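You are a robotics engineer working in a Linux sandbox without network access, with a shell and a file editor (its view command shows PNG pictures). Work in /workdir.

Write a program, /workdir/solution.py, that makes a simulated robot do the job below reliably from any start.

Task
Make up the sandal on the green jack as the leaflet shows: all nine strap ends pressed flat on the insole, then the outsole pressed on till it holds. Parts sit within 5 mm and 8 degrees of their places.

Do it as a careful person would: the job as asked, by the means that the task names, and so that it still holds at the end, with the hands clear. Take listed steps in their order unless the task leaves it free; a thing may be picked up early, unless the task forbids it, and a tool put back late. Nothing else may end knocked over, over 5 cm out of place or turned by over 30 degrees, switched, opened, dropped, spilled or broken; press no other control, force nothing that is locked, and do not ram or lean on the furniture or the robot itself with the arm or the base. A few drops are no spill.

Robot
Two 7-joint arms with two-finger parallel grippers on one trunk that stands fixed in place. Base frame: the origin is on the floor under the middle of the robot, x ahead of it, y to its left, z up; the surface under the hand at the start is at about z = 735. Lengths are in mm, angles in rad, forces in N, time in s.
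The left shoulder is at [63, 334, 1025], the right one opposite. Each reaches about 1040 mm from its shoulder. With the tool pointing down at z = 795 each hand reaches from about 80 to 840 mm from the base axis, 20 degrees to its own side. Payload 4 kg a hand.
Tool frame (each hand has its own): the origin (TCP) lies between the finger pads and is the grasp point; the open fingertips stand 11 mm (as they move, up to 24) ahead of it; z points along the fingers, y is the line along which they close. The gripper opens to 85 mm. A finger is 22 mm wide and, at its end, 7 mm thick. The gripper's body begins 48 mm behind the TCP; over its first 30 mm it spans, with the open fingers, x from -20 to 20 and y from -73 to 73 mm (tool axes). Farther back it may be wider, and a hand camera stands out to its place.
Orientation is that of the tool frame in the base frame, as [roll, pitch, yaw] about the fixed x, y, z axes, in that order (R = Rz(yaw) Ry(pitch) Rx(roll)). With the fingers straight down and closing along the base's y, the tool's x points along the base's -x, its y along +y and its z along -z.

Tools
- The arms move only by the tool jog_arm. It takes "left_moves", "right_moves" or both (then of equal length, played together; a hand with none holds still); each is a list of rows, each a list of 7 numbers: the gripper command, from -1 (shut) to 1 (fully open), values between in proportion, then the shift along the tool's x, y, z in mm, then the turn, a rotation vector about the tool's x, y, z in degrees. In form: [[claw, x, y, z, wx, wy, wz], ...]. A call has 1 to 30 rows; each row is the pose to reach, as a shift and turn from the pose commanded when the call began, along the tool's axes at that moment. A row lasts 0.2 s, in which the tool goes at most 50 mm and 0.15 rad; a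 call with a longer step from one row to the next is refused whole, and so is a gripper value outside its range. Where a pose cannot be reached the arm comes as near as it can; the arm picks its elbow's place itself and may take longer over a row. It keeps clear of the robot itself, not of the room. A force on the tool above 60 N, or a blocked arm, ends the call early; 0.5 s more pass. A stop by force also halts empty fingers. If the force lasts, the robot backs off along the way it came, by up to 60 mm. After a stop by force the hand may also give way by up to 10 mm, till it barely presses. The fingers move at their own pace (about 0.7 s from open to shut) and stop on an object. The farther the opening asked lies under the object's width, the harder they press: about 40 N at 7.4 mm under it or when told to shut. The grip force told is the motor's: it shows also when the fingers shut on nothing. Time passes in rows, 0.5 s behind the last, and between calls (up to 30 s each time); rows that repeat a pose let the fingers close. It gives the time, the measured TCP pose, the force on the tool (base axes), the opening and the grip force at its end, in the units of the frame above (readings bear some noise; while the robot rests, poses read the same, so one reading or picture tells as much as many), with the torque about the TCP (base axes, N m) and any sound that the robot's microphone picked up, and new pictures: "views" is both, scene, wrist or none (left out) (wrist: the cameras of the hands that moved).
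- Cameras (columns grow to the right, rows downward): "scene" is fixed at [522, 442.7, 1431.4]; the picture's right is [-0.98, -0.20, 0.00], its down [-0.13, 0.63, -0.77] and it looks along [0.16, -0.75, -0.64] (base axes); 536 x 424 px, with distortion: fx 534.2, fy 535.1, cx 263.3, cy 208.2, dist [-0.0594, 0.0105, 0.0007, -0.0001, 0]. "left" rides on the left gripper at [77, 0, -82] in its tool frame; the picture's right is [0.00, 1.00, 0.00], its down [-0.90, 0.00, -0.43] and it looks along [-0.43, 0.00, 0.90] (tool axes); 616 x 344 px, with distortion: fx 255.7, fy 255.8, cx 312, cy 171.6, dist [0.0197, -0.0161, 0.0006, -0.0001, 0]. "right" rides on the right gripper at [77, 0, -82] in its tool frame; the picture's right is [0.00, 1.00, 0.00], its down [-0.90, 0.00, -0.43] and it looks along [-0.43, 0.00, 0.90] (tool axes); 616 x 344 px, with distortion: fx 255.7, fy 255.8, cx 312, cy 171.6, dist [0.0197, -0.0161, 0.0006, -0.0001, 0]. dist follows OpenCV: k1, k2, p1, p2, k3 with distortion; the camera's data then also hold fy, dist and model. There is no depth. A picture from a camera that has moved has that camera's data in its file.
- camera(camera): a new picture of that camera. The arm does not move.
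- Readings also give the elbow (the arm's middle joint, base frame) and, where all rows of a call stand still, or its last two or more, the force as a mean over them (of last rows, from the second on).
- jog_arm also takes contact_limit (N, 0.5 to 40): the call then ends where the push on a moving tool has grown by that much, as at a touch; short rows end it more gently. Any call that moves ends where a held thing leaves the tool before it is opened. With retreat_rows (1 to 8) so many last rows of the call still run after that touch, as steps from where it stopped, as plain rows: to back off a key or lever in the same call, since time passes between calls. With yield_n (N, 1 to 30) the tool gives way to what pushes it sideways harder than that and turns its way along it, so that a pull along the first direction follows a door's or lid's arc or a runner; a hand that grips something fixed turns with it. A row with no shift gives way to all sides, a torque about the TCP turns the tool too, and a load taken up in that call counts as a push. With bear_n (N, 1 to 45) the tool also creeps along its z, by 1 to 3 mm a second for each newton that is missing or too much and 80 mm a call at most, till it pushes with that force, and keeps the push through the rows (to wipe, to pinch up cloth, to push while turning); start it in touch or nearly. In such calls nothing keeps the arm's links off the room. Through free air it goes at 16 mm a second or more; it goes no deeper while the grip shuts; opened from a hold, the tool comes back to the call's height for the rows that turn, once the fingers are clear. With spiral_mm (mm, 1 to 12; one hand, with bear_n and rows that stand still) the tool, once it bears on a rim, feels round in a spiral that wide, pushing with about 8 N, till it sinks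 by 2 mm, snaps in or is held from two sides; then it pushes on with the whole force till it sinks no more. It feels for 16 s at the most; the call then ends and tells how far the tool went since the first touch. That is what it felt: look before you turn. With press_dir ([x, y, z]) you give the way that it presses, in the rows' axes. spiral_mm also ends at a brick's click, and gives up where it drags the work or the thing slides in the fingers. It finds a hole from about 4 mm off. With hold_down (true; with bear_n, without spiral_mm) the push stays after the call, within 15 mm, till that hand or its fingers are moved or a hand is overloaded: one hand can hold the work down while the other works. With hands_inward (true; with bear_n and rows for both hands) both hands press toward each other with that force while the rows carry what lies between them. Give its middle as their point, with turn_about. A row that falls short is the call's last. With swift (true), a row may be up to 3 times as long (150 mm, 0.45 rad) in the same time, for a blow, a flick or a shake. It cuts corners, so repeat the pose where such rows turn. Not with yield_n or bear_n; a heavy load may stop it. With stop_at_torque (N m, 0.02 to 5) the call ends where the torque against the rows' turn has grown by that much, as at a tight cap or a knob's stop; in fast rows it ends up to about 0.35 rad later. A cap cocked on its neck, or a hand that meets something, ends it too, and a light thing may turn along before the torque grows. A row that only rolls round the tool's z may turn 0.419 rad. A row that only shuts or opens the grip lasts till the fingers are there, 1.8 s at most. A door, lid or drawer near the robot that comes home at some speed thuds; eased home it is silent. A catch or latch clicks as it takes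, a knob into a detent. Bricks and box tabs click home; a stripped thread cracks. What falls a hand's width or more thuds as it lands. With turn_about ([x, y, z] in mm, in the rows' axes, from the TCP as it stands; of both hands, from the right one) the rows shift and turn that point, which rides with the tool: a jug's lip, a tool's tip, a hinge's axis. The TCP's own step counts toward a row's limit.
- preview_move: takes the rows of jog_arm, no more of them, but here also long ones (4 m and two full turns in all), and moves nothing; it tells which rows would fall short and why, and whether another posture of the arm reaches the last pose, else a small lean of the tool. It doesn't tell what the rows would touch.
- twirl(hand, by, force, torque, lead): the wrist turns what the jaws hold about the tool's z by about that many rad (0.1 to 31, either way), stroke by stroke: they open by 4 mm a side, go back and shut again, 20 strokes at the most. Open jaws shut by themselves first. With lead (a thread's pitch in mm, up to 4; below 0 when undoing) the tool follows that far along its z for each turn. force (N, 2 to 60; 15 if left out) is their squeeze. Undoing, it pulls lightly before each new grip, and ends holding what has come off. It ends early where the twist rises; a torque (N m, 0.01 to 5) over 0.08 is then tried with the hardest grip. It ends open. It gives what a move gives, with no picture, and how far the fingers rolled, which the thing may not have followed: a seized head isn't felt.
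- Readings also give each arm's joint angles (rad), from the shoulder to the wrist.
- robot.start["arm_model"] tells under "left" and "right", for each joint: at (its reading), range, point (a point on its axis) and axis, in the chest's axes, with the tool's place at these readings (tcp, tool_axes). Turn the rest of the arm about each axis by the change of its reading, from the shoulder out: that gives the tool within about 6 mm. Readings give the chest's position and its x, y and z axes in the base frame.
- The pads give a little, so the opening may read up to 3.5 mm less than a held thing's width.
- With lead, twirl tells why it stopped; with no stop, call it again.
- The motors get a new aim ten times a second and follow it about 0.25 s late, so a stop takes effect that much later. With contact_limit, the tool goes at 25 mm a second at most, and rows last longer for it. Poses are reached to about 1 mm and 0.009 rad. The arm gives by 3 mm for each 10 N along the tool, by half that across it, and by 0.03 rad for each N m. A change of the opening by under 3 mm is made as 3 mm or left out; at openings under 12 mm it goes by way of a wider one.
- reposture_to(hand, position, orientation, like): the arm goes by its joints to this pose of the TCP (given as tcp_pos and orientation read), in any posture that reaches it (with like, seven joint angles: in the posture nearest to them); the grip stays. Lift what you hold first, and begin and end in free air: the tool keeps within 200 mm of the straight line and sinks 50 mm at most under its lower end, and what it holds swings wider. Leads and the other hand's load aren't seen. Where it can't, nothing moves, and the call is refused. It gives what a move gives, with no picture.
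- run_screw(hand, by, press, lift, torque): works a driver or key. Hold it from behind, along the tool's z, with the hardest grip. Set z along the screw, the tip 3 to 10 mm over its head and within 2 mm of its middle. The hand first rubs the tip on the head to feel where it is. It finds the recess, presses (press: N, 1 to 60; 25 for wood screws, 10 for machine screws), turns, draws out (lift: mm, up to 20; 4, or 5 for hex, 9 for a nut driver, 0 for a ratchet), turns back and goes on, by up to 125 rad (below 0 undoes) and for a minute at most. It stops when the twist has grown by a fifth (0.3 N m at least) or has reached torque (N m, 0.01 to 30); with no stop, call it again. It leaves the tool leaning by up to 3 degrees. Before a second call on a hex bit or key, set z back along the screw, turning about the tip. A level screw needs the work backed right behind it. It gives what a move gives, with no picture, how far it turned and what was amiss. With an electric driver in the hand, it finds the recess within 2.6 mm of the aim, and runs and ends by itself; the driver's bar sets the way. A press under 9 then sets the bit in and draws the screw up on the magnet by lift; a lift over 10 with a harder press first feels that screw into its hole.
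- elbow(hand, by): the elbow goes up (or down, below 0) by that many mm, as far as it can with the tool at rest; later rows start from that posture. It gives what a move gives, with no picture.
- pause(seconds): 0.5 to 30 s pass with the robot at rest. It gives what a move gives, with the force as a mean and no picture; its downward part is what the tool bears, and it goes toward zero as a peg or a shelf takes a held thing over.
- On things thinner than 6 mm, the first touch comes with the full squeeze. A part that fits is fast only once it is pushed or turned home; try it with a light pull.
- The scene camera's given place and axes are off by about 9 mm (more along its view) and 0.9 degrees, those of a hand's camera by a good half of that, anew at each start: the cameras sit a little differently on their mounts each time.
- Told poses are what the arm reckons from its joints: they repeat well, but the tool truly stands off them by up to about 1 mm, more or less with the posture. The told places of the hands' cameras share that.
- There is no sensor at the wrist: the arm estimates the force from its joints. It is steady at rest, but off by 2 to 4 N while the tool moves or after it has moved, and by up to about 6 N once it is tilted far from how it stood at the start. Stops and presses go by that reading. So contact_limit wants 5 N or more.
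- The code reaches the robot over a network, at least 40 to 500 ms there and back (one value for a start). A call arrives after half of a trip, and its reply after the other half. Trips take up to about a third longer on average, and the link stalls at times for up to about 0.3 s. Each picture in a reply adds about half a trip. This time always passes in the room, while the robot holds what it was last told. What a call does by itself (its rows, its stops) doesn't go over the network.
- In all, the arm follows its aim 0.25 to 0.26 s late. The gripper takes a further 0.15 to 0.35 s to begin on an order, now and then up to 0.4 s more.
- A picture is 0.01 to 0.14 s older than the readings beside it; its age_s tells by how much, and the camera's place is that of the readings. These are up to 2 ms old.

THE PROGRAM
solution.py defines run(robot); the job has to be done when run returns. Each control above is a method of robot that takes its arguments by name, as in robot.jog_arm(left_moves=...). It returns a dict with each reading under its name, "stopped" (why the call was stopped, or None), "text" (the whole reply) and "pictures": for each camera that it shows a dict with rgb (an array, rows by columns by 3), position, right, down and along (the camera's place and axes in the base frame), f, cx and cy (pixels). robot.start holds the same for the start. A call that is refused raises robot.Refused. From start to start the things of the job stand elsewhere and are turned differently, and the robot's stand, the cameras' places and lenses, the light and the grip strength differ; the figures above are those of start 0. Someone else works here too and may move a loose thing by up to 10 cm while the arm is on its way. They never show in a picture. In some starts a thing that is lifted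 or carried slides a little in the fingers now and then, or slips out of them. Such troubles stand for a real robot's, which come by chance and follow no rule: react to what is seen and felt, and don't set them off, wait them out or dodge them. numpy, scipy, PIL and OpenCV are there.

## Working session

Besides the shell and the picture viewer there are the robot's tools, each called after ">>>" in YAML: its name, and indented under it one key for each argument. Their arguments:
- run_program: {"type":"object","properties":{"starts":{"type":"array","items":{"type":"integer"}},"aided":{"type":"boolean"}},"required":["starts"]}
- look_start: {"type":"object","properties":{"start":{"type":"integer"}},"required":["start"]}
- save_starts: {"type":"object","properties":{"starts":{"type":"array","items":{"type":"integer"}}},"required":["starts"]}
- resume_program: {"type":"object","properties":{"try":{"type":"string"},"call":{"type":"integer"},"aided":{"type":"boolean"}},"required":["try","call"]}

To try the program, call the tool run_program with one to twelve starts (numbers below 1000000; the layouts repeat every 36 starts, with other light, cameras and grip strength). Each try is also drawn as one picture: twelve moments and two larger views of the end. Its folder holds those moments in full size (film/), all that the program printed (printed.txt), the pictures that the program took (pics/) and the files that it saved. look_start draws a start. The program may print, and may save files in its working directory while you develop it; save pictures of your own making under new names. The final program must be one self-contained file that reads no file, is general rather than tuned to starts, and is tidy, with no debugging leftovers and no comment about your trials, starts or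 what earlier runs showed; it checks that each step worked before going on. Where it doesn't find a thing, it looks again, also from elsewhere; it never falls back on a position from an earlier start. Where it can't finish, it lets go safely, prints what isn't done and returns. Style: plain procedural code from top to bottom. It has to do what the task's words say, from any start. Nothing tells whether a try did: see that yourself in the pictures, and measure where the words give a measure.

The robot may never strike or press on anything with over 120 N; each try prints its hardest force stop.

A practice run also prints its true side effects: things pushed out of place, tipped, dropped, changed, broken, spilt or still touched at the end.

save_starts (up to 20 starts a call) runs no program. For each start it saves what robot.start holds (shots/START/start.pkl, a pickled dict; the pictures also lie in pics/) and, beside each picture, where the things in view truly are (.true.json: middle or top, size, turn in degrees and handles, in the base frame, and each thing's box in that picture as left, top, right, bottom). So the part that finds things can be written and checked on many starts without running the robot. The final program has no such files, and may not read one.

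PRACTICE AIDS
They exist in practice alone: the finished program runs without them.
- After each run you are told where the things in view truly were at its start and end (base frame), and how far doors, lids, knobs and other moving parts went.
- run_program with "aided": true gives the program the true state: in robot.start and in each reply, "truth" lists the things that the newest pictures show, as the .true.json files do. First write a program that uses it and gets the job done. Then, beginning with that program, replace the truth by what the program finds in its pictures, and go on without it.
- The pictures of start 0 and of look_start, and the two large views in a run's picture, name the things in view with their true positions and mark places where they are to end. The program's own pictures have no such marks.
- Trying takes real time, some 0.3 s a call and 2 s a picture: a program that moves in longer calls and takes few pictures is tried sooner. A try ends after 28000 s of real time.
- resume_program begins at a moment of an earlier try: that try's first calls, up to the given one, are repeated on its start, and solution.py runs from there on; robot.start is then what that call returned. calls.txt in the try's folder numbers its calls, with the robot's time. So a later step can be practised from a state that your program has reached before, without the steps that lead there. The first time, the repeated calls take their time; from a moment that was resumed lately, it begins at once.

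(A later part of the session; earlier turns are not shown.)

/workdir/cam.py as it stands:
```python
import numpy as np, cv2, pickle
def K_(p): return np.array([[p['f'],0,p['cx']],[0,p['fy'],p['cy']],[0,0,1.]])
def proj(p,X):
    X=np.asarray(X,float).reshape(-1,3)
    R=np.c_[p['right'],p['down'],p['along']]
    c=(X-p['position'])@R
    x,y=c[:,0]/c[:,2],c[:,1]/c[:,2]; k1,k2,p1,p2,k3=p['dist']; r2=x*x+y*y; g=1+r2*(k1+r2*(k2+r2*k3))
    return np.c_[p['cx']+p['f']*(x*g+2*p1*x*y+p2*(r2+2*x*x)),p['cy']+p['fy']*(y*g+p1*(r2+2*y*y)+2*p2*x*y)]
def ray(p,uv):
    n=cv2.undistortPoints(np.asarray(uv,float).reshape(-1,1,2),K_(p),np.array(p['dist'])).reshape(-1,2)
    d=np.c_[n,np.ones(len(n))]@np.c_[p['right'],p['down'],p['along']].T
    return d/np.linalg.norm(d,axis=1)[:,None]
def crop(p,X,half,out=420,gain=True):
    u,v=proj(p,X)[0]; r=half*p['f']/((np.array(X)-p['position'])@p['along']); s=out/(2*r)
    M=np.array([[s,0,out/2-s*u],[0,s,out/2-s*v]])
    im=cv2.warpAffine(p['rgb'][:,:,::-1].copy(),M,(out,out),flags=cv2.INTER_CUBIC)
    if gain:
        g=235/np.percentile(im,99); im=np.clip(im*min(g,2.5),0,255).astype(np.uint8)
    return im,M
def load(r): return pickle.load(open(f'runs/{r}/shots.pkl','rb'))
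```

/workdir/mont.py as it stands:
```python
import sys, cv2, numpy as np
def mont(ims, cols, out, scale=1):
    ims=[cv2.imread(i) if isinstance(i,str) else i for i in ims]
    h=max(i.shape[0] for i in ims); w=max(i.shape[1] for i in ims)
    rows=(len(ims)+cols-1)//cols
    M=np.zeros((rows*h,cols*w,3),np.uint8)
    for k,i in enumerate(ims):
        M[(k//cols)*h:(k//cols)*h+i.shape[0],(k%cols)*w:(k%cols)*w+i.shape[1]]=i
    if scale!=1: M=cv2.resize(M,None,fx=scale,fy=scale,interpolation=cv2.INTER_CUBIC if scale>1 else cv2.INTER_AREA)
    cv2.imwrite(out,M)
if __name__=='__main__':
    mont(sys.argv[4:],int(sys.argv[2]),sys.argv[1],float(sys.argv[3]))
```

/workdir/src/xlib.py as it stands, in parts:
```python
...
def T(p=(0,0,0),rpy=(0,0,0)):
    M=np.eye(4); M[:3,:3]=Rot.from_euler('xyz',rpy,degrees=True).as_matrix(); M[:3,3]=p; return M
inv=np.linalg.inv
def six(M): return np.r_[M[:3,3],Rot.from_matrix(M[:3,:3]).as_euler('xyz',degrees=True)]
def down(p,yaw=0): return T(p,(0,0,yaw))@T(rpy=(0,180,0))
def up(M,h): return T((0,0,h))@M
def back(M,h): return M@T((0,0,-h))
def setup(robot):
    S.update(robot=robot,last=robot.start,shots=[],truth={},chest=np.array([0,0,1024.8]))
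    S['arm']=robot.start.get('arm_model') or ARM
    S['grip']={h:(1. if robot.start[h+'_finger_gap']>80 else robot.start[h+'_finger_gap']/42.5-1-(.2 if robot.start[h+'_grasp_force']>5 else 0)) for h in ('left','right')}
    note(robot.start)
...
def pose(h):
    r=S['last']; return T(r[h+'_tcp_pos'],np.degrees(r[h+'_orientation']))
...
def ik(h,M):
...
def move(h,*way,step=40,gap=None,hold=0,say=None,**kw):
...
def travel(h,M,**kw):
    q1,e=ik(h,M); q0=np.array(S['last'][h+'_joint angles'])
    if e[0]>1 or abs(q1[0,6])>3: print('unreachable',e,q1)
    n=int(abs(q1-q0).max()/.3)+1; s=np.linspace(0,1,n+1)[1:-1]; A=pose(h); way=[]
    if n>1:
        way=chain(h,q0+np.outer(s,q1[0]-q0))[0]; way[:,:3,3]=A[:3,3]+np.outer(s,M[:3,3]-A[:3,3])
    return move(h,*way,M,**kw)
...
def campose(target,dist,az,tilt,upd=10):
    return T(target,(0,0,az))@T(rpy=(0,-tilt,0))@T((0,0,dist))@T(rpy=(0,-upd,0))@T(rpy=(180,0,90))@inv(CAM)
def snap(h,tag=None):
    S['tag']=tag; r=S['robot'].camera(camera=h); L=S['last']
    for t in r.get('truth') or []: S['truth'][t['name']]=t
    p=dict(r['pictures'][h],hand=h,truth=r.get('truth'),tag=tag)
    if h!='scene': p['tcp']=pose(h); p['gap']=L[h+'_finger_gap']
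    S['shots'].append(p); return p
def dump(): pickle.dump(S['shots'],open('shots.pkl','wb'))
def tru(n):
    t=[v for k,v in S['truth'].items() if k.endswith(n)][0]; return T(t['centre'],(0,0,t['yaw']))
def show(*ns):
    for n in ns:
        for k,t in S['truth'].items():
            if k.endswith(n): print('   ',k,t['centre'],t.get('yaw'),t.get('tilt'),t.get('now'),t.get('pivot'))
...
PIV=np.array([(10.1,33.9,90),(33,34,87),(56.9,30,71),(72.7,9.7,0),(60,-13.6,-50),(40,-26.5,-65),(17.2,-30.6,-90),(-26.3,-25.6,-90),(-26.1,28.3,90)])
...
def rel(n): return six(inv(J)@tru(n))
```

View /workdir/v/a.png

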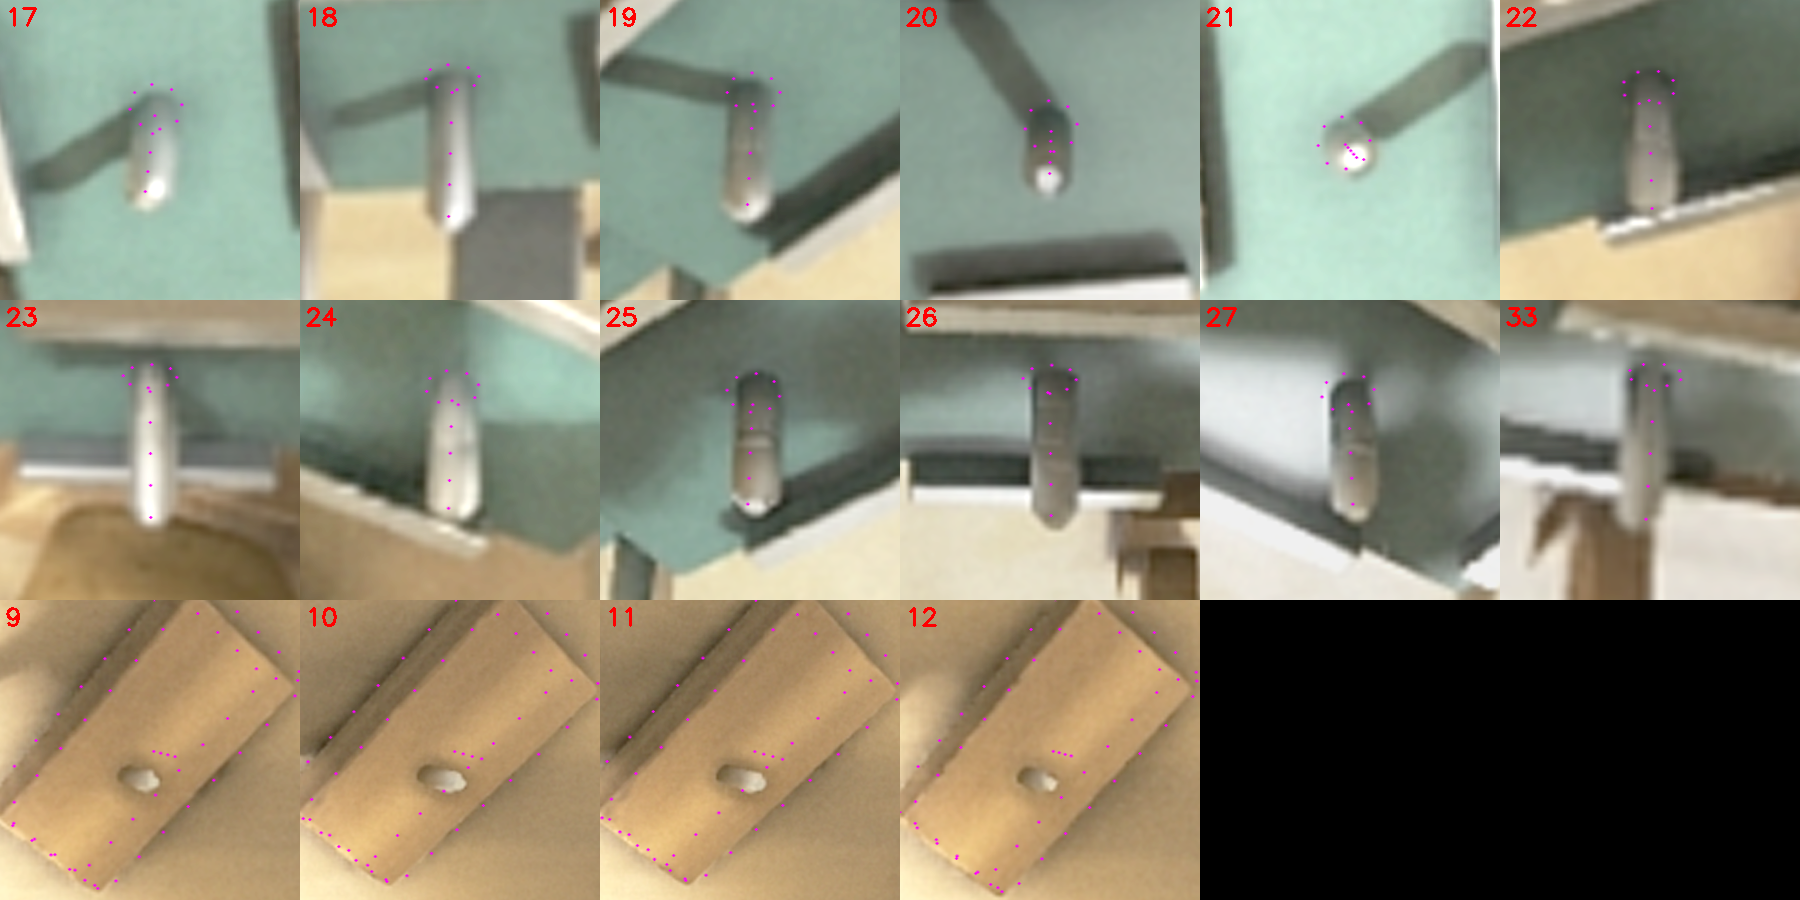

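```bash
cd /workdir; python - <<'E'
from cam import *
S=load('012_start29')
for p in S:
    if p['truth']: print([(t['name'][-6:],t['centre'],t['yaw']) for t in p['truth'] if t['name'][-4:] in('sole','last','pper')])
E
python mont.py v/a.png 3 1 runs/012_start29/pics/*_right.png
```

```text
[(' upper', [618.0, -95.0, 819.0], 5.0), ('d last', [617.0, -92.0, 816.0], 5.0), ('insole', [617.0, -94.0, 850.0], 5.0), ('utsole', [747.0, 3.0, 742.0], -73.0)]
[(' upper', [618.0, -95.0, 819.0], 5.0), ('d last', [617.0, -92.0, 816.0], 5.0), ('insole', [617.0, -94.0, 850.0], 5.0), ('utsole', [747.0, 3.0, 742.0], -73.0)]
[(' upper', [618.0, -95.0, 819.0], 5.0), ('d last', [617.0, -92.0, 816.0], 5.0), ('insole', [617.0, -94.0, 850.0], 4.0), ('utsole', [747.0, 3.0, 742.0], -73.0)]
[(' upper', [617.0, -93.0, 819.0], 5.0), ('d last', [616.0, -91.0, 816.0], 6.0), ('insole', [614.0, -93.0, 850.0], 5.0), ('utsole', [747.0, 3.0, 742.0], -73.0)]
[(' upper', [618.0, -95.0, 819.0], 6.0), ('d last', [616.0, -92.0, 816.0], 6.0), ('insole', [614.0, -93.0, 850.0], 6.0), ('utsole', [747.0, 3.0, 742.0], -73.0)]
[(' upper', [618.0, -95.0, 819.0], 6.0), ('d last', [616.0, -92.0, 816.0], 6.0), ('insole', [614.0, -93.0, 850.0], 6.0), ('utsole', [747.0, 3.0, 742.0], -73.0)]
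[(' upper', [618.0, -95.0, 819.0], 6.0), ('d last', [616.0, -92.0, 816.0], 6.0), ('insole', [614.0, -93.0, 850.0], 6.0), ('utsole', [747.0, 3.0, 742.0], -73.0)]
```

View /workdir/v/a.png

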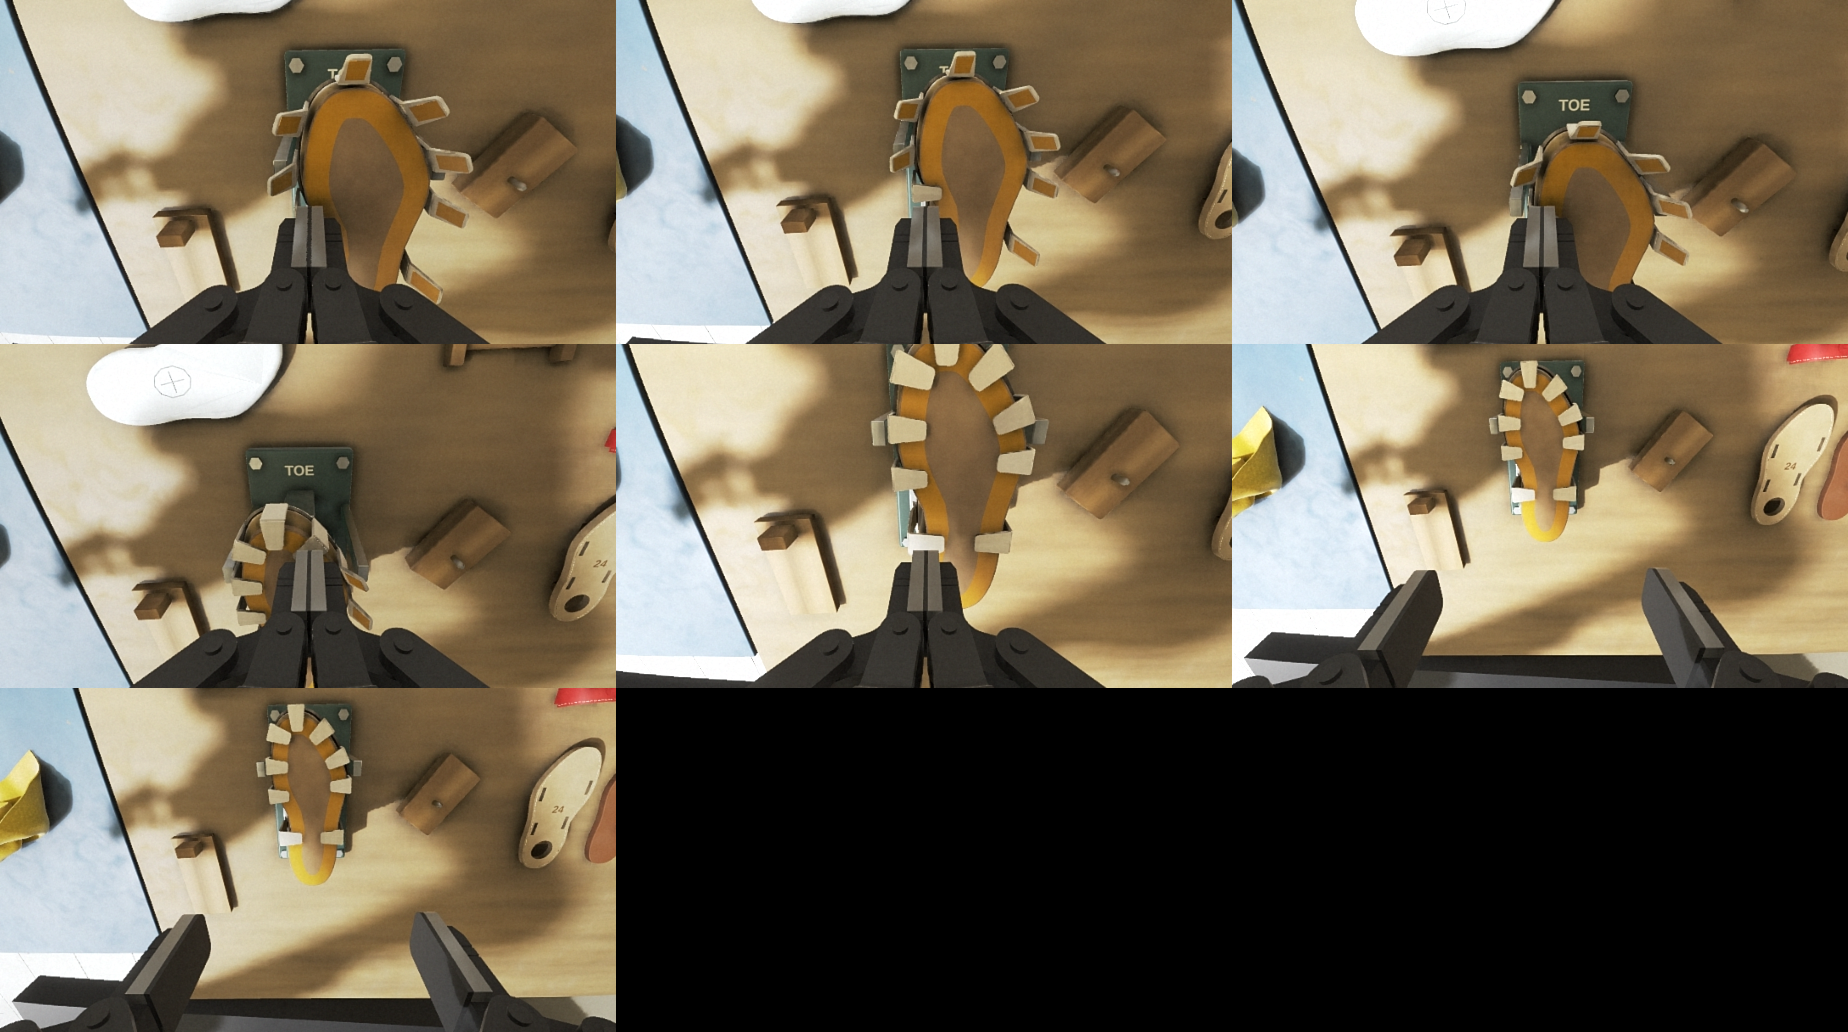

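```bash
cd /workdir; cat > src/x2.py <<'E'
J=T((611.3,-92.6,735),(0,0,5.16))
U=J@T((6.9,-2,84.4))
def run(robot):
    setup(robot); h='left'
    travel('right',down((450,-400,1000),180),gap=85)
    O=T((747,3,742),(0,0,-73))
    travel(h,down((600,80,980),180),gap=85)
    for az,t,d in ((180,15,230),(150,20,200),(210,20,200),(107,10,220),(120,35,200),(140,50,200)):
        M=campose(O[:3,3],d,az,t)
        if ik(h,M)[1][0]<1: travel(h,M); snap(h,'outsole')
    G=T((-25,-1,-1),(0,-15,0))@down((0,0,20),180)
    travel(h,T((-40,0,130))@O@G,gap=72,say='over')
    move(h,back(O@G,25)); move(h,O@G,step=15,contact_limit=6,say='in'); snap(h)
    move(h,gap=0,hold=5,say='shut'); snap(h); show('outsole')
    move(h,up(O@G,25),step=6,say='lift'); move(h,T((-40,0,170))@O@G,say='lift'); snap(h); show('outsole')
    H=inv(pose(h))@tru('outsole'); print(six(H),six(inv(G)))
    P=J@T((6,0,127))@inv(H)
    travel(h,up(P,50)); move(h,up(P,25),say='above'); snap(h); print(rel('outsole'))
    move(h,up(P,-6),step=2,contact_limit=5,say='down'); snap(h); show('outsole','insole','upper','last')
    P=pose(h)
    def test():
        move(h,up(P,10),step=3,say='pull'); snap(h); show('outsole','insole','upper','last')
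        move(h,up(P,-4),step=2,contact_limit=5,say='down')
        return tru('upper')[2,3]>824
    if test(): return
    for F in (10,17,25,35,45):
        move(h,gap=72,hold=4); move(h,up(P,30)); move(h,J@down((-6,0,134+23+10),180),gap=0,hold=3)
        move(h,J@down((-6,0,134+23-5),180),step=2,contact_limit=5,say='touch')
        r=move(h,hold=12,bear_n=F,say='press %d'%F); print(r['text'][:200].replace('\n','|'),list(r)[-4:])
        move(h,up(pose(h),20+.75*F),step=10); move(h,up(P,30),gap=72,hold=3); move(h,P,step=10); move(h,gap=0,hold=4)
        if test(): break
    move(h,gap=72,hold=4); move(h,up(P,120)); snap(h); show('outsole','insole','upper','last')
    dump()
E
cat src/arm.py src/xlib.py src/x2.py > solution.py
```

```text
(no output)
```

>>> resume_program:
  try: "012_start29"
  call: 111
  aided: true

```text
start 29: the program ran to its end; ended at 309 s after 82 calls; force stops 0; side effects: none; picture: runs/013_start29/film.png
truly, at the start (base frame, mm): moulded upper middle [405.0, 97.0, 769.0], turned -65.0 degrees; drilled last middle [638.0, -256.0, 786.0], turned -30.0 degrees; cemented insole middle [794.0, -232.0, 749.0], turned -83.0 degrees; filled outsole middle [747.0, 3.0, 742.0], turned -73.0 degrees; ninth strap end middle [424.0, 135.0, 811.0], turned to 125.0 degrees (shut 0.0, open 125.0); first strap end middle [444.0, 105.0, 810.0], turned to 125.0 degrees (shut 0.0, open 125.0); second strap end middle [454.0, 84.0, 810.0], turned to 125.0 degrees (shut 0.0, open 125.0); eighth strap end middle [366.0, 108.0, 811.0], turned to 125.0 degrees (shut 0.0, open 125.0); third strap end middle [461.0, 59.0, 810.0], turned to 125.0 degrees (shut 0.0, open 125.0); seventh strap end middle [381.0, 67.0, 810.0],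 turned to 125.0 degrees (shut 0.0, open 125.0); sixth strap end middle [395.0, 47.0, 810.0], turned to 125.0 degrees (shut 0.0, open 125.0); fifth strap end middle [417.0, 33.0, 810.0], turned to 125.0 degrees (shut 0.0, open 125.0); fourth strap end middle [447.0, 32.0, 810.0], turned to 125.0 degrees (shut 0.0, open 125.0); peg block middle [617.0, -245.0, 753.0], turned -30.0 degrees; left footbed middle [609.0, -394.0, 750.0], turned 5.0 degrees; rib rest middle [608.0, -394.0, 741.0], turned 5.0 degrees
truly, at the end (base frame, mm): moulded upper middle [618.0, -94.0, 819.0], turned 4.0 degrees; drilled last middle [616.0, -92.0, 816.0], turned 5.0 degrees; cemented insole middle [613.0, -92.0, 850.0], turned 5.0 degrees; filled outsole middle [622.0, -92.0, 860.0], turned 4.0 degrees; first strap end middle [627.0, -67.0, 854.0], turned to 0.2 degrees (shut 0.0, open 125.0); peg block middle [617.0, -245.0, 753.0], turned -30.0 degrees; left footbed middle [609.0, -394.0, 750.0], turned 5.0 degrees; rib rest middle [608.0, -394.0, 741.0], turned 5.0 degrees; toe rest middle [478.0, 51.0, 753.0], turned 8.0 degrees; left tread sole middle [618.0, -494.0, 742.0], turned 5.0 degrees; rib rest middle [793.0, -232.0, 741.0], turned -83.0 degrees; left toe strap middle [737.0, -377.0, 759.0], turned 5.0 degrees; leaflet middle [940.0, -87.0, 868.0], turned -87.0 degrees; left instep strap middle [812.0, -368.0, 758.0], turned 5.0 degrees; left midsole middle [797.0, -478.0, 743.0], turned 5.0 degrees
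truly, parts that move: ninth strap end turns from 0 (shut) to 125 (open) degrees: 125 at the start, -2 to 125 on the way, 0.2 at the end; first strap end turns from 0 (shut) to 125 (open) degrees: 125 at the start, -0.8 to 125 on the way, 0.2 at the end; second strap end turns from 0 (shut) to 125 (open) degrees: 125 at the start, -2 to 125 on the way, 0.2 at the end; eighth strap end turns from 0 (shut) to 125 (open) degrees: 125 at the start, -1.8 to 125 on the way, 0.2 at the end; third strap end turns from 0 (shut) to 125 (open) degrees: 125 at the start, 0.2 to 125 on the way, 0.2 at the end; seventh strap end turns from 0 (shut) to 125 (open) degrees: 125 at the start, -1.7 to 125 on the way, 0.2 at the end; sixth strap end turns from 0 (shut) to 125 (open) degrees: 125 at the start, -2 to 125 on the way, 0.2 at the end; fifth strap end turns from 0 (shut) to 125 (open) degrees: 125 at the start, -2 to 125 on the way, 0.2 at the end
mean force: [-5.28, 3.89, 28.76]|left_wrist_torque: [0.09, 0.2, 0.04]|left_f ['chest position', 'chest axes', 'truth', 'pictures']
None t 275.8 left None at [605.7 -93.4 908.5] err [-0.6 -1.5 27.9  0.7 -0.3 -0.1] F [-0.5, -0.2, -1.6] gap 0.0 31.3 None
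pull t 282.4 left None at [586.9 -95.4 888.6] err [ 0.2  0.1  0.7  0.   0.1 -0.2] F [-1.6, -0.6, -1.8] gap 56.4 38.6 None
    filled outsole [620.0, -92.0, 868.0] 5.0 0 None None
    cemented insole [613.0, -93.0, 850.0] 5.0 0 None None
    moulded upper [619.0, -94.0, 819.0] 4.0 0 None None
    drilled last [616.0, -92.0, 816.0] 5.0 0 None None
down t 284.5 left stopped in row 7 (left hand): the force on the tool changed by as much as was asked; the commanded pose now lies on the row's line, as far along as the tool got at [586.6 -95.1 879.7] err [ 1.3 -0.2 -4.3 -0.1  0.1  0.3] F [0.0, 0.3, 2.1] gap 56.4 39.1 None
touch t 291.5 left stopped in row 8 (left hand): the force on the tool changed by as much as was asked; the commanded pose now lies on the row's line, as far along as the tool got at [606.1 -93.2 890.6] err [ 0.8  0.1 -3.6  0.   0.   0.1] F [-1.3, 0.2, 2.4] gap 0.0 28.8 None
press 45 t 294.7 left None at [606.4 -93.7 890.2] err [ 0.3  0.5  0.4 -0.8  0.4 -0.1] F [-11.7, 8.7, 44.5] gap 0.0 29.1 None
time: 294.7|left_tcp_pos: [606.4, -93.7, 890.2]|left_orientation: [3.128, -0.007, 0.091]|left_force: [-11.7, 8.7, 44.5]|left_mean force: [-9.3, 6.76, 34.96]|left_wrist_torque: [0.14, 0.21, 0.23]|left_ ['chest position', 'chest axes', 'truth', 'pictures']
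None t 296.5 left None at [606.  -93.6 907.6] err [-0.6 -0.6 36.3  0.8 -0.4  0.1] F [-1.7, 0.7, -1.5] gap 0.0 31.4 None
pull t 303.1 left None at [586.6 -95.6 889.1] err [ 0.   0.3  0.1  0.2 -0.1  0.1] F [-1.6, 1.6, -2.5] gap 56.1 38.6 None
    filled outsole [621.0, -92.0, 869.0] 4.0 0 None None
    cemented insole [613.0, -92.0, 850.0] 5.0 0 None None
    moulded upper [619.0, -94.0, 819.0] 4.0 0 None None
    drilled last [616.0, -92.0, 816.0] 5.0 0 None None
down t 305.3 left stopped in row 7 (left hand): the force on the tool changed by as much as was asked; the commanded pose now lies on the row's line, as far along as the tool got at [586.9 -95.  879.3] err [ 1.5 -0.3 -3.9 -0.3 -0.  -0.1] F [-0.7, 0.3, 1.7] gap 56.1 38.9 None
    filled outsole [622.0, -92.0, 860.0] 4.0 0 None None
    cemented insole [613.0, -92.0, 850.0] 5.0 0 None None
    moulded upper [618.0, -94.0, 819.0] 4.0 0 None None
    drilled last [616.0, -92.0, 816.0] 5.0 0 None None
```

```bash
cd /workdir; grep -v "^time\|insole\|upper\|last" runs/013_start29/printed.txt | sed 's/stopped in row.*got/STOP/' | head -40; cat runs/013_start29/calls.txt | sed -n '112,145p' | tr '\n' ';'; python mont.py v/a.png 3 1 $(ls runs/013_start29/pics/*_left.png | head -12)
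```

```text
over t 181.4 left None at [697.3  31.9 890. ] err [-0.4 -0.2  0.2 -0.  -0.  -0.2] F [-1.6, -0.8, -0.7] gap 72.3 0.0 None
in t 184.3 left None at [737.1  31.1 760.6] err [ 0.5  0.3 -0.2 -0.   0.   0.2] F [-1.6, 0.5, 1.1] gap 72.3 0.1 None
shut t 187.4 left None at [737.3  31.7 762.5] err [-0.  -0.4 -2.   0.   0.3 -0.1] F [-2.1, 0.8, 4.1] gap 38.4 35.6 None
    filled outsole [747.0, 2.0, 742.0] -73.0 0 None None
lift t 189.0 left None at [737.5  31.3 783.5] err [-0.1 -0.2  1.8 -0.1 -0.4  0.1] F [-1.6, -1.0, -1.6] gap 38.4 35.2 None
lift t 190.5 left None at [695.6  31.8 931.1] err [-0.5  1.5 -0.9  0.2 -0.1  0.1] F [-0.7, -0.4, 0.0] gap 38.4 35.5 None
    filled outsole [705.0, 2.0, 910.0] -73.0 0 None None
[ 24.8  -0.2  28.4 179.8 -14.9  -0.1] [ 24.4  -1.   25.5 180.  -15.   -0. ]
above t 194.6 left None at [586.3 -95.5 907.5] err [-0.1  0.4  0.6  0.1 -0.1  0.2] F [-1.0, -0.3, -1.4] gap 38.4 35.0 None
[  5.7   0.1 151.    0.    0.   -0.2]
down t 198.6 left None at [586.5 -95.3 879.2] err [ 0.8  0.2 -2.   0.2 -0.1  0.1] F [-1.1, -0.1, 2.8] gap 56.7 38.6 None
    filled outsole [617.0, -92.0, 861.0] 5.0 1 None None
pull t 200.1 left None at [586.  -94.7 887.5] err [-0.9 -0.6  1.5 -0.  -0.1  0.1] F [-2.1, -0.2, -2.6] gap 56.7 38.8 None
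    filled outsole [617.0, -92.0, 869.0] 5.0 1 None None
down t 202.3 left STOP at [587.1 -95.4 879.2] err [ 1.6  0.1 -3.7 -0.   0.1 -0. ] F [-0.5, -1.6, 1.2] gap 56.7 38.9 None
touch t 209.5 left STOP at [605.5 -93.4 890.7] err [ 0.2  0.3 -3.7 -0.   0.  -0.2] F [0.5, 0.9, 2.6] gap 0.0 29.1 None
press 10 t 212.7 left None at [605.9 -93.7 890.5] err [ 0.4  0.3  0.2 -0.1  0.2  0. ] F [0.2, 1.1, 9.6] gap 0.0 29.1 None
None t 213.9 left None at [605.  -92.5 911.4] err [-0.8 -1.3  6.6 -0.1 -0.1  0.5] F [-0.1, -0.3, -1.1] gap 0.0 29.6 None
pull t 220.6 left None at [587.1 -95.4 888.8] err [ 0.5  0.2  0.5 -0.   0.3  0.1] F [-1.7, -0.9, -1.9] gap 56.7 38.2 None
    filled outsole [618.0, -92.0, 870.0] 5.0 0 None None
down t 223.1 left STOP at [586.2 -95.6 878.6] err [ 0.6  0.3 -3.4 -0.   0.2  0.1] F [-0.5, -0.3, 1.4] gap 56.7 38.5 None
touch t 230.2 left None at [605.6 -93.4 890.5] err [ 0.3  0.3 -3.5 -0.1  0.2  0.3] F [-1.2, 0.1, 5.6] gap 0.0 29.0 None
press 17 t 233.4 left None at [606.1 -93.8 890.3] err [ 0.5  0.4  0.2 -0.3  0.1  0. ] F [-3.3, 1.2, 16.4] gap 0.0 28.8 None
None t 234.8 left None at [605.6 -93.3 910.7] err [-0.5 -0.6 12.3  0.3 -0.1 -0.1] F [-0.3, -1.2, -2.1] gap 0.0 28.8 None
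pull t 241.2 left None at [586.7 -95.2 888.3] err [-0.  -0.1  0.9  0.1  0.  -0. ] F [-0.3, -0.1, -0.7] gap 56.7 38.9 None
    filled outsole [618.0, -92.0, 869.0] 5.0 0 None None
down t 243.5 left STOP at [586.7 -95.5 879.1] err [ 1.2  0.2 -3.7  0.1  0.1 -0. ] F [-1.9, 0.9, 1.1] gap 56.7 38.5 None
touch t 250.8 left STOP at [605.5 -93.5 890.6] err [ 0.1  0.4 -3.6  0.   0.1 -0.2] F [-1.5, -0.6, 1.0] gap 0.0 30.5 None
press 25 t 254.0 left None at [606.1 -94.2 890.2] err [ 0.5  0.8  0.4 -0.6  0.3  0.1] F [-6.9, 3.7, 24.9] gap 0.0 28.7 None
None t 255.4 left None at [605.6 -93.6 908.7] err [-0.6 -0.9 20.2  0.6 -0.3 -0.1] F [-0.3, -0.9, -1.2] gap 0.0 30.3 None
pull t 262.1 left None at [586.9 -95.3 888. ] err [ 0.1  0.   1.3 -0.2 -0.1  0. ] F [-0.8, -0.9, -3.0] gap 56.4 38.6 None
    filled outsole [619.0, -92.0, 868.0] 5.0 0 None None
down t 264.3 left STOP at [586.6 -95.2 879.8] err [ 1.3 -0.1 -4.4  0.3 -0.1  0.1] F [-1.2, 0.4, 0.3] gap 56.4 39.0 None
touch t 271.1 left STOP at [605.5 -94.  890.7] err [ 0.1  0.9 -3.7  0.1  0.2  0.2] F [-0.4, -1.2, 2.5] gap 0.0 28.8 None
press 35 t 274.2 left None at [606.1 -94.6 890.2] err [ 0.5  0.7  0.5 -0.7  0.5 -0. ] F [-6.2, 5.1, 34.8] gap 0.0 28.2 None
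None t 275.8 left None at [605.7 -93.4 908.5] err [-0.6 -1.5 27.9  0.7 -0.3 -0.1] F [-0.5, -0.2, -1.6] gap 0.0 31.3 None
pull t 282.4 left None at [586.9 -95.4 888.6] err [ 0.2  0.1  0.7  0.   0.1 -0.2] F [-1.6, -0.6, -1.8] gap 56.4 38.6 None
    filled outsole [620.0, -92.0, 868.0] 5.0 0 None None
down t 284.5 left STOP at [586.6 -95.1 879.7] err [ 1.3 -0.2 -4.3 -0.1  0.1  0.3] F [0.0, 0.3, 2.1] gap 56.4 39.1 None
touch t 291.5 left STOP at [606.1 -93.2 890.6] err [ 0.8  0.1 -3.6  0.   0.   0.1] F [-1.3, 0.2, 2.4] gap 0.0 28.8 None
112 176.1 s jog_arm;113 178.3 s jog_arm;114 181.4 s jog_arm;115 182.8 s jog_arm;116 184.3 s jog_arm;117 184.5 s camera;118 187.4 s jog_arm;119 187.5 s camera;120 189.0 s jog_arm;121 190.5 s jog_arm;122 190.6 s camera;123 193.7 s jog_arm;124 194.6 s jog_arm;125 194.7 s camera;126 198.6 s jog_arm;127 198.7 s camera;128 200.1 s jog_arm;129 200.2 s camera;130 202.3 s jog_arm;131 204.5 s jog_arm;132 205.3 s jog_arm;133 207.0 s jog_arm;134 209.5 s jog_arm;135 212.7 s jog_arm;136 213.9 s jog_arm;137 215.6 s jog_arm;138 217.0 s jog_arm;139 219.2 s jog_arm;140 220.6 s jog_arm;141 220.7 s camera;142 223.1 s jog_arm;143 225.1 s jog_arm;144 225.8 s jog_arm;145 228.1 s jog_arm;
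```

View /workdir/v/a.png

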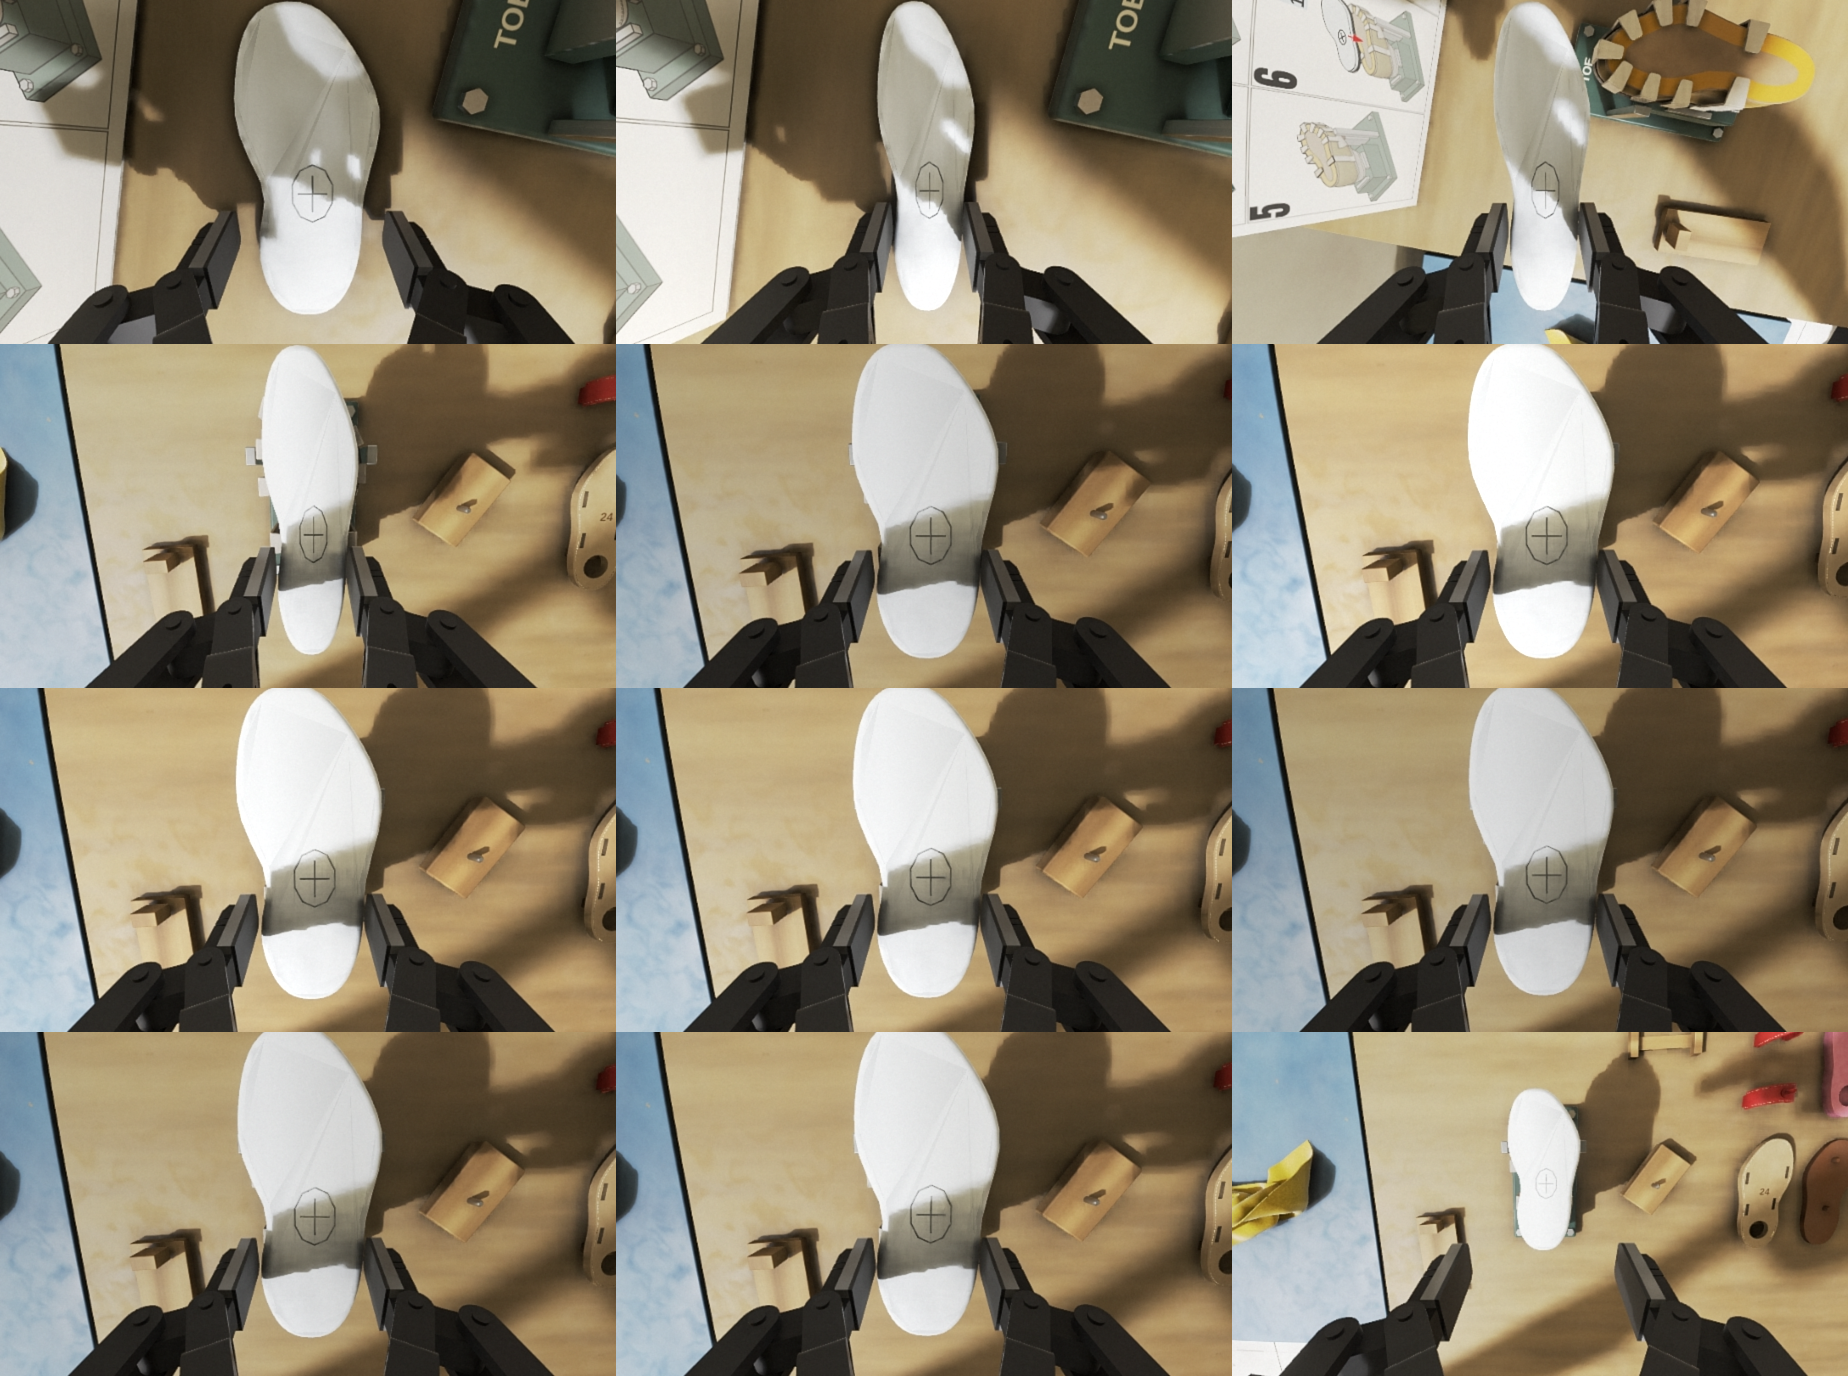

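```bash
cd /workdir; export OMP_NUM_THREADS=1 OPENBLAS_NUM_THREADS=1; cat > t.py <<'E'
from fit import *
best=[]
for r in ('004_start0','005_start0','006_start29'):
    for i,p in enumerate(load(r)):
        g=p['rgb'].min(2); best.append(((g>170).mean(),r,i))
best.sort(reverse=True); print(best[:8])
mont([cv2.resize(load(r)[i]['rgb'][::-1,::-1,::-1].copy(),None,fx=1.5,fy=1.5,interpolation=cv2.INTER_CUBIC) for _,r,i in best[:6]],2,'v/a.png')
E
python t.py
```

```text
[(np.float64(0.43682988523104804), '006_start29', 25), (np.float64(0.37846383267894895), '004_start0', 3), (np.float64(0.3662554741769858), '006_start29', 38), (np.float64(0.3505408109332528), '006_start29', 34), (np.float64(0.3351753624282694), '006_start29', 27), (np.float64(0.2908534053156146), '006_start29', 36), (np.float64(0.2864599063726971), '004_start0', 5), (np.float64(0.280735616128058), '006_start29', 7)]
```

View /workdir/v/a.png

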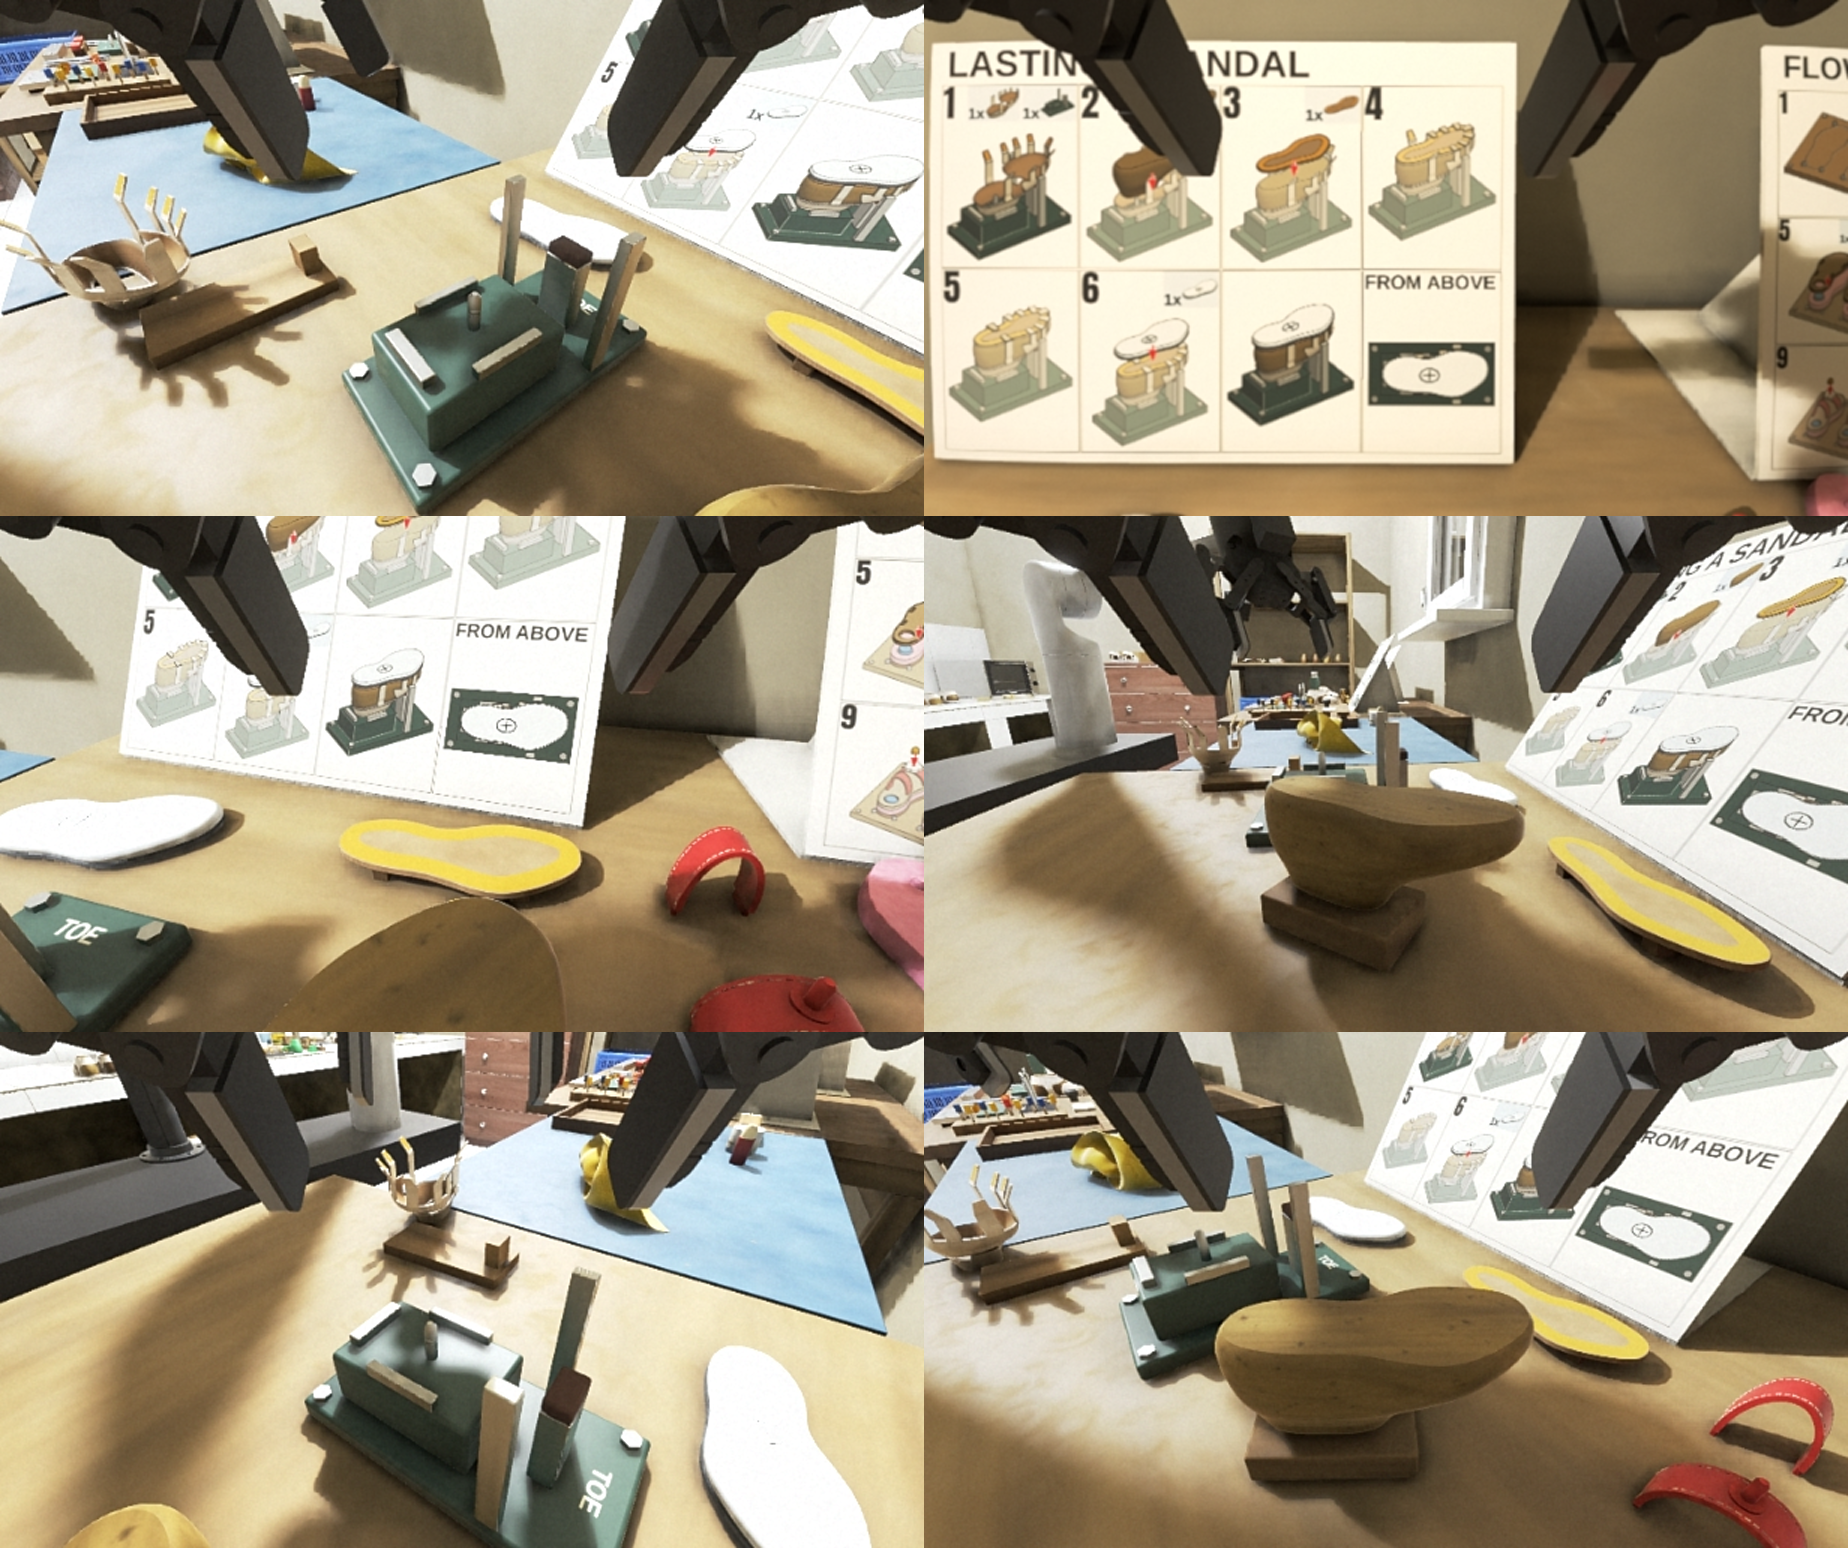

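```bash
cd /workdir; cat > src/x2.py <<'E'
J=T((611.3,-92.6,735),(0,0,5.16))
U=J@T((6.9,-2,84.4))
def st(): print('     ',[(n,rel(n).round(1)[[0,1,2,5]].tolist()) for n in ('upper','last','insole','outsole')])
def run(robot):
    setup(robot); h='right'
    move(h,U@down((0,0,100),180),gap=0,hold=3)
    for k in (1,5,0,6,2,4,3,7,8):
        F=8
        x,y,a=PIV[k]; o=np.array([np.cos(np.radians(a)),np.sin(np.radians(a)),0]); r=11*abs(o[0])+7*abs(o[1])
        at=lambda d,z:U@down(np.array([x,y,34.5+23+z])+o*d,180)
        move(h,at(r+15,24),step=30)
        move(h,at(r+15,5),at(-7,5),step=5)
        move(h,hold=8,bear_n=F)
        move(h,up(pose(h),32),step=15)
        if k in(1,6,3,8): snap(h); st()
    move(h,U@down((-20,0,170),180),gap=85); snap(h); show('strap end'); st()
    h='left'
    travel('right',down((450,-400,1000),180),gap=85)
    O=T((747,3,742),(0,0,-73))
    travel(h,down((600,80,980),180),gap=85)
    G=T((-25,-1,-1),(0,-15,0))@down((0,0,20),180)
    travel(h,T((-40,0,130))@O@G,gap=72); snap(h,'outsole')
    move(h,back(O@G,25)); move(h,O@G,step=15,contact_limit=6,say='in'); snap(h)
    move(h,gap=52,hold=5,say='shut'); snap(h); show('outsole')
    move(h,up(O@G,25),step=6,say='lift'); move(h,T((-40,0,170))@O@G,say='lift'); snap(h); show('outsole')
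    H=inv(pose(h))@tru('outsole'); print(six(H),six(inv(G)))
    P=J@T((5.7,0,125.5))@inv(H)
    travel(h,up(P,50)); move(h,up(P,25),say='above'); snap(h); st()
    move(h,up(P,-6),step=2,contact_limit=5,say='down'); snap(h); st()
    dump()
E
cat src/arm.py src/xlib.py src/x2.py > solution.py
```

```text
(no output)
```

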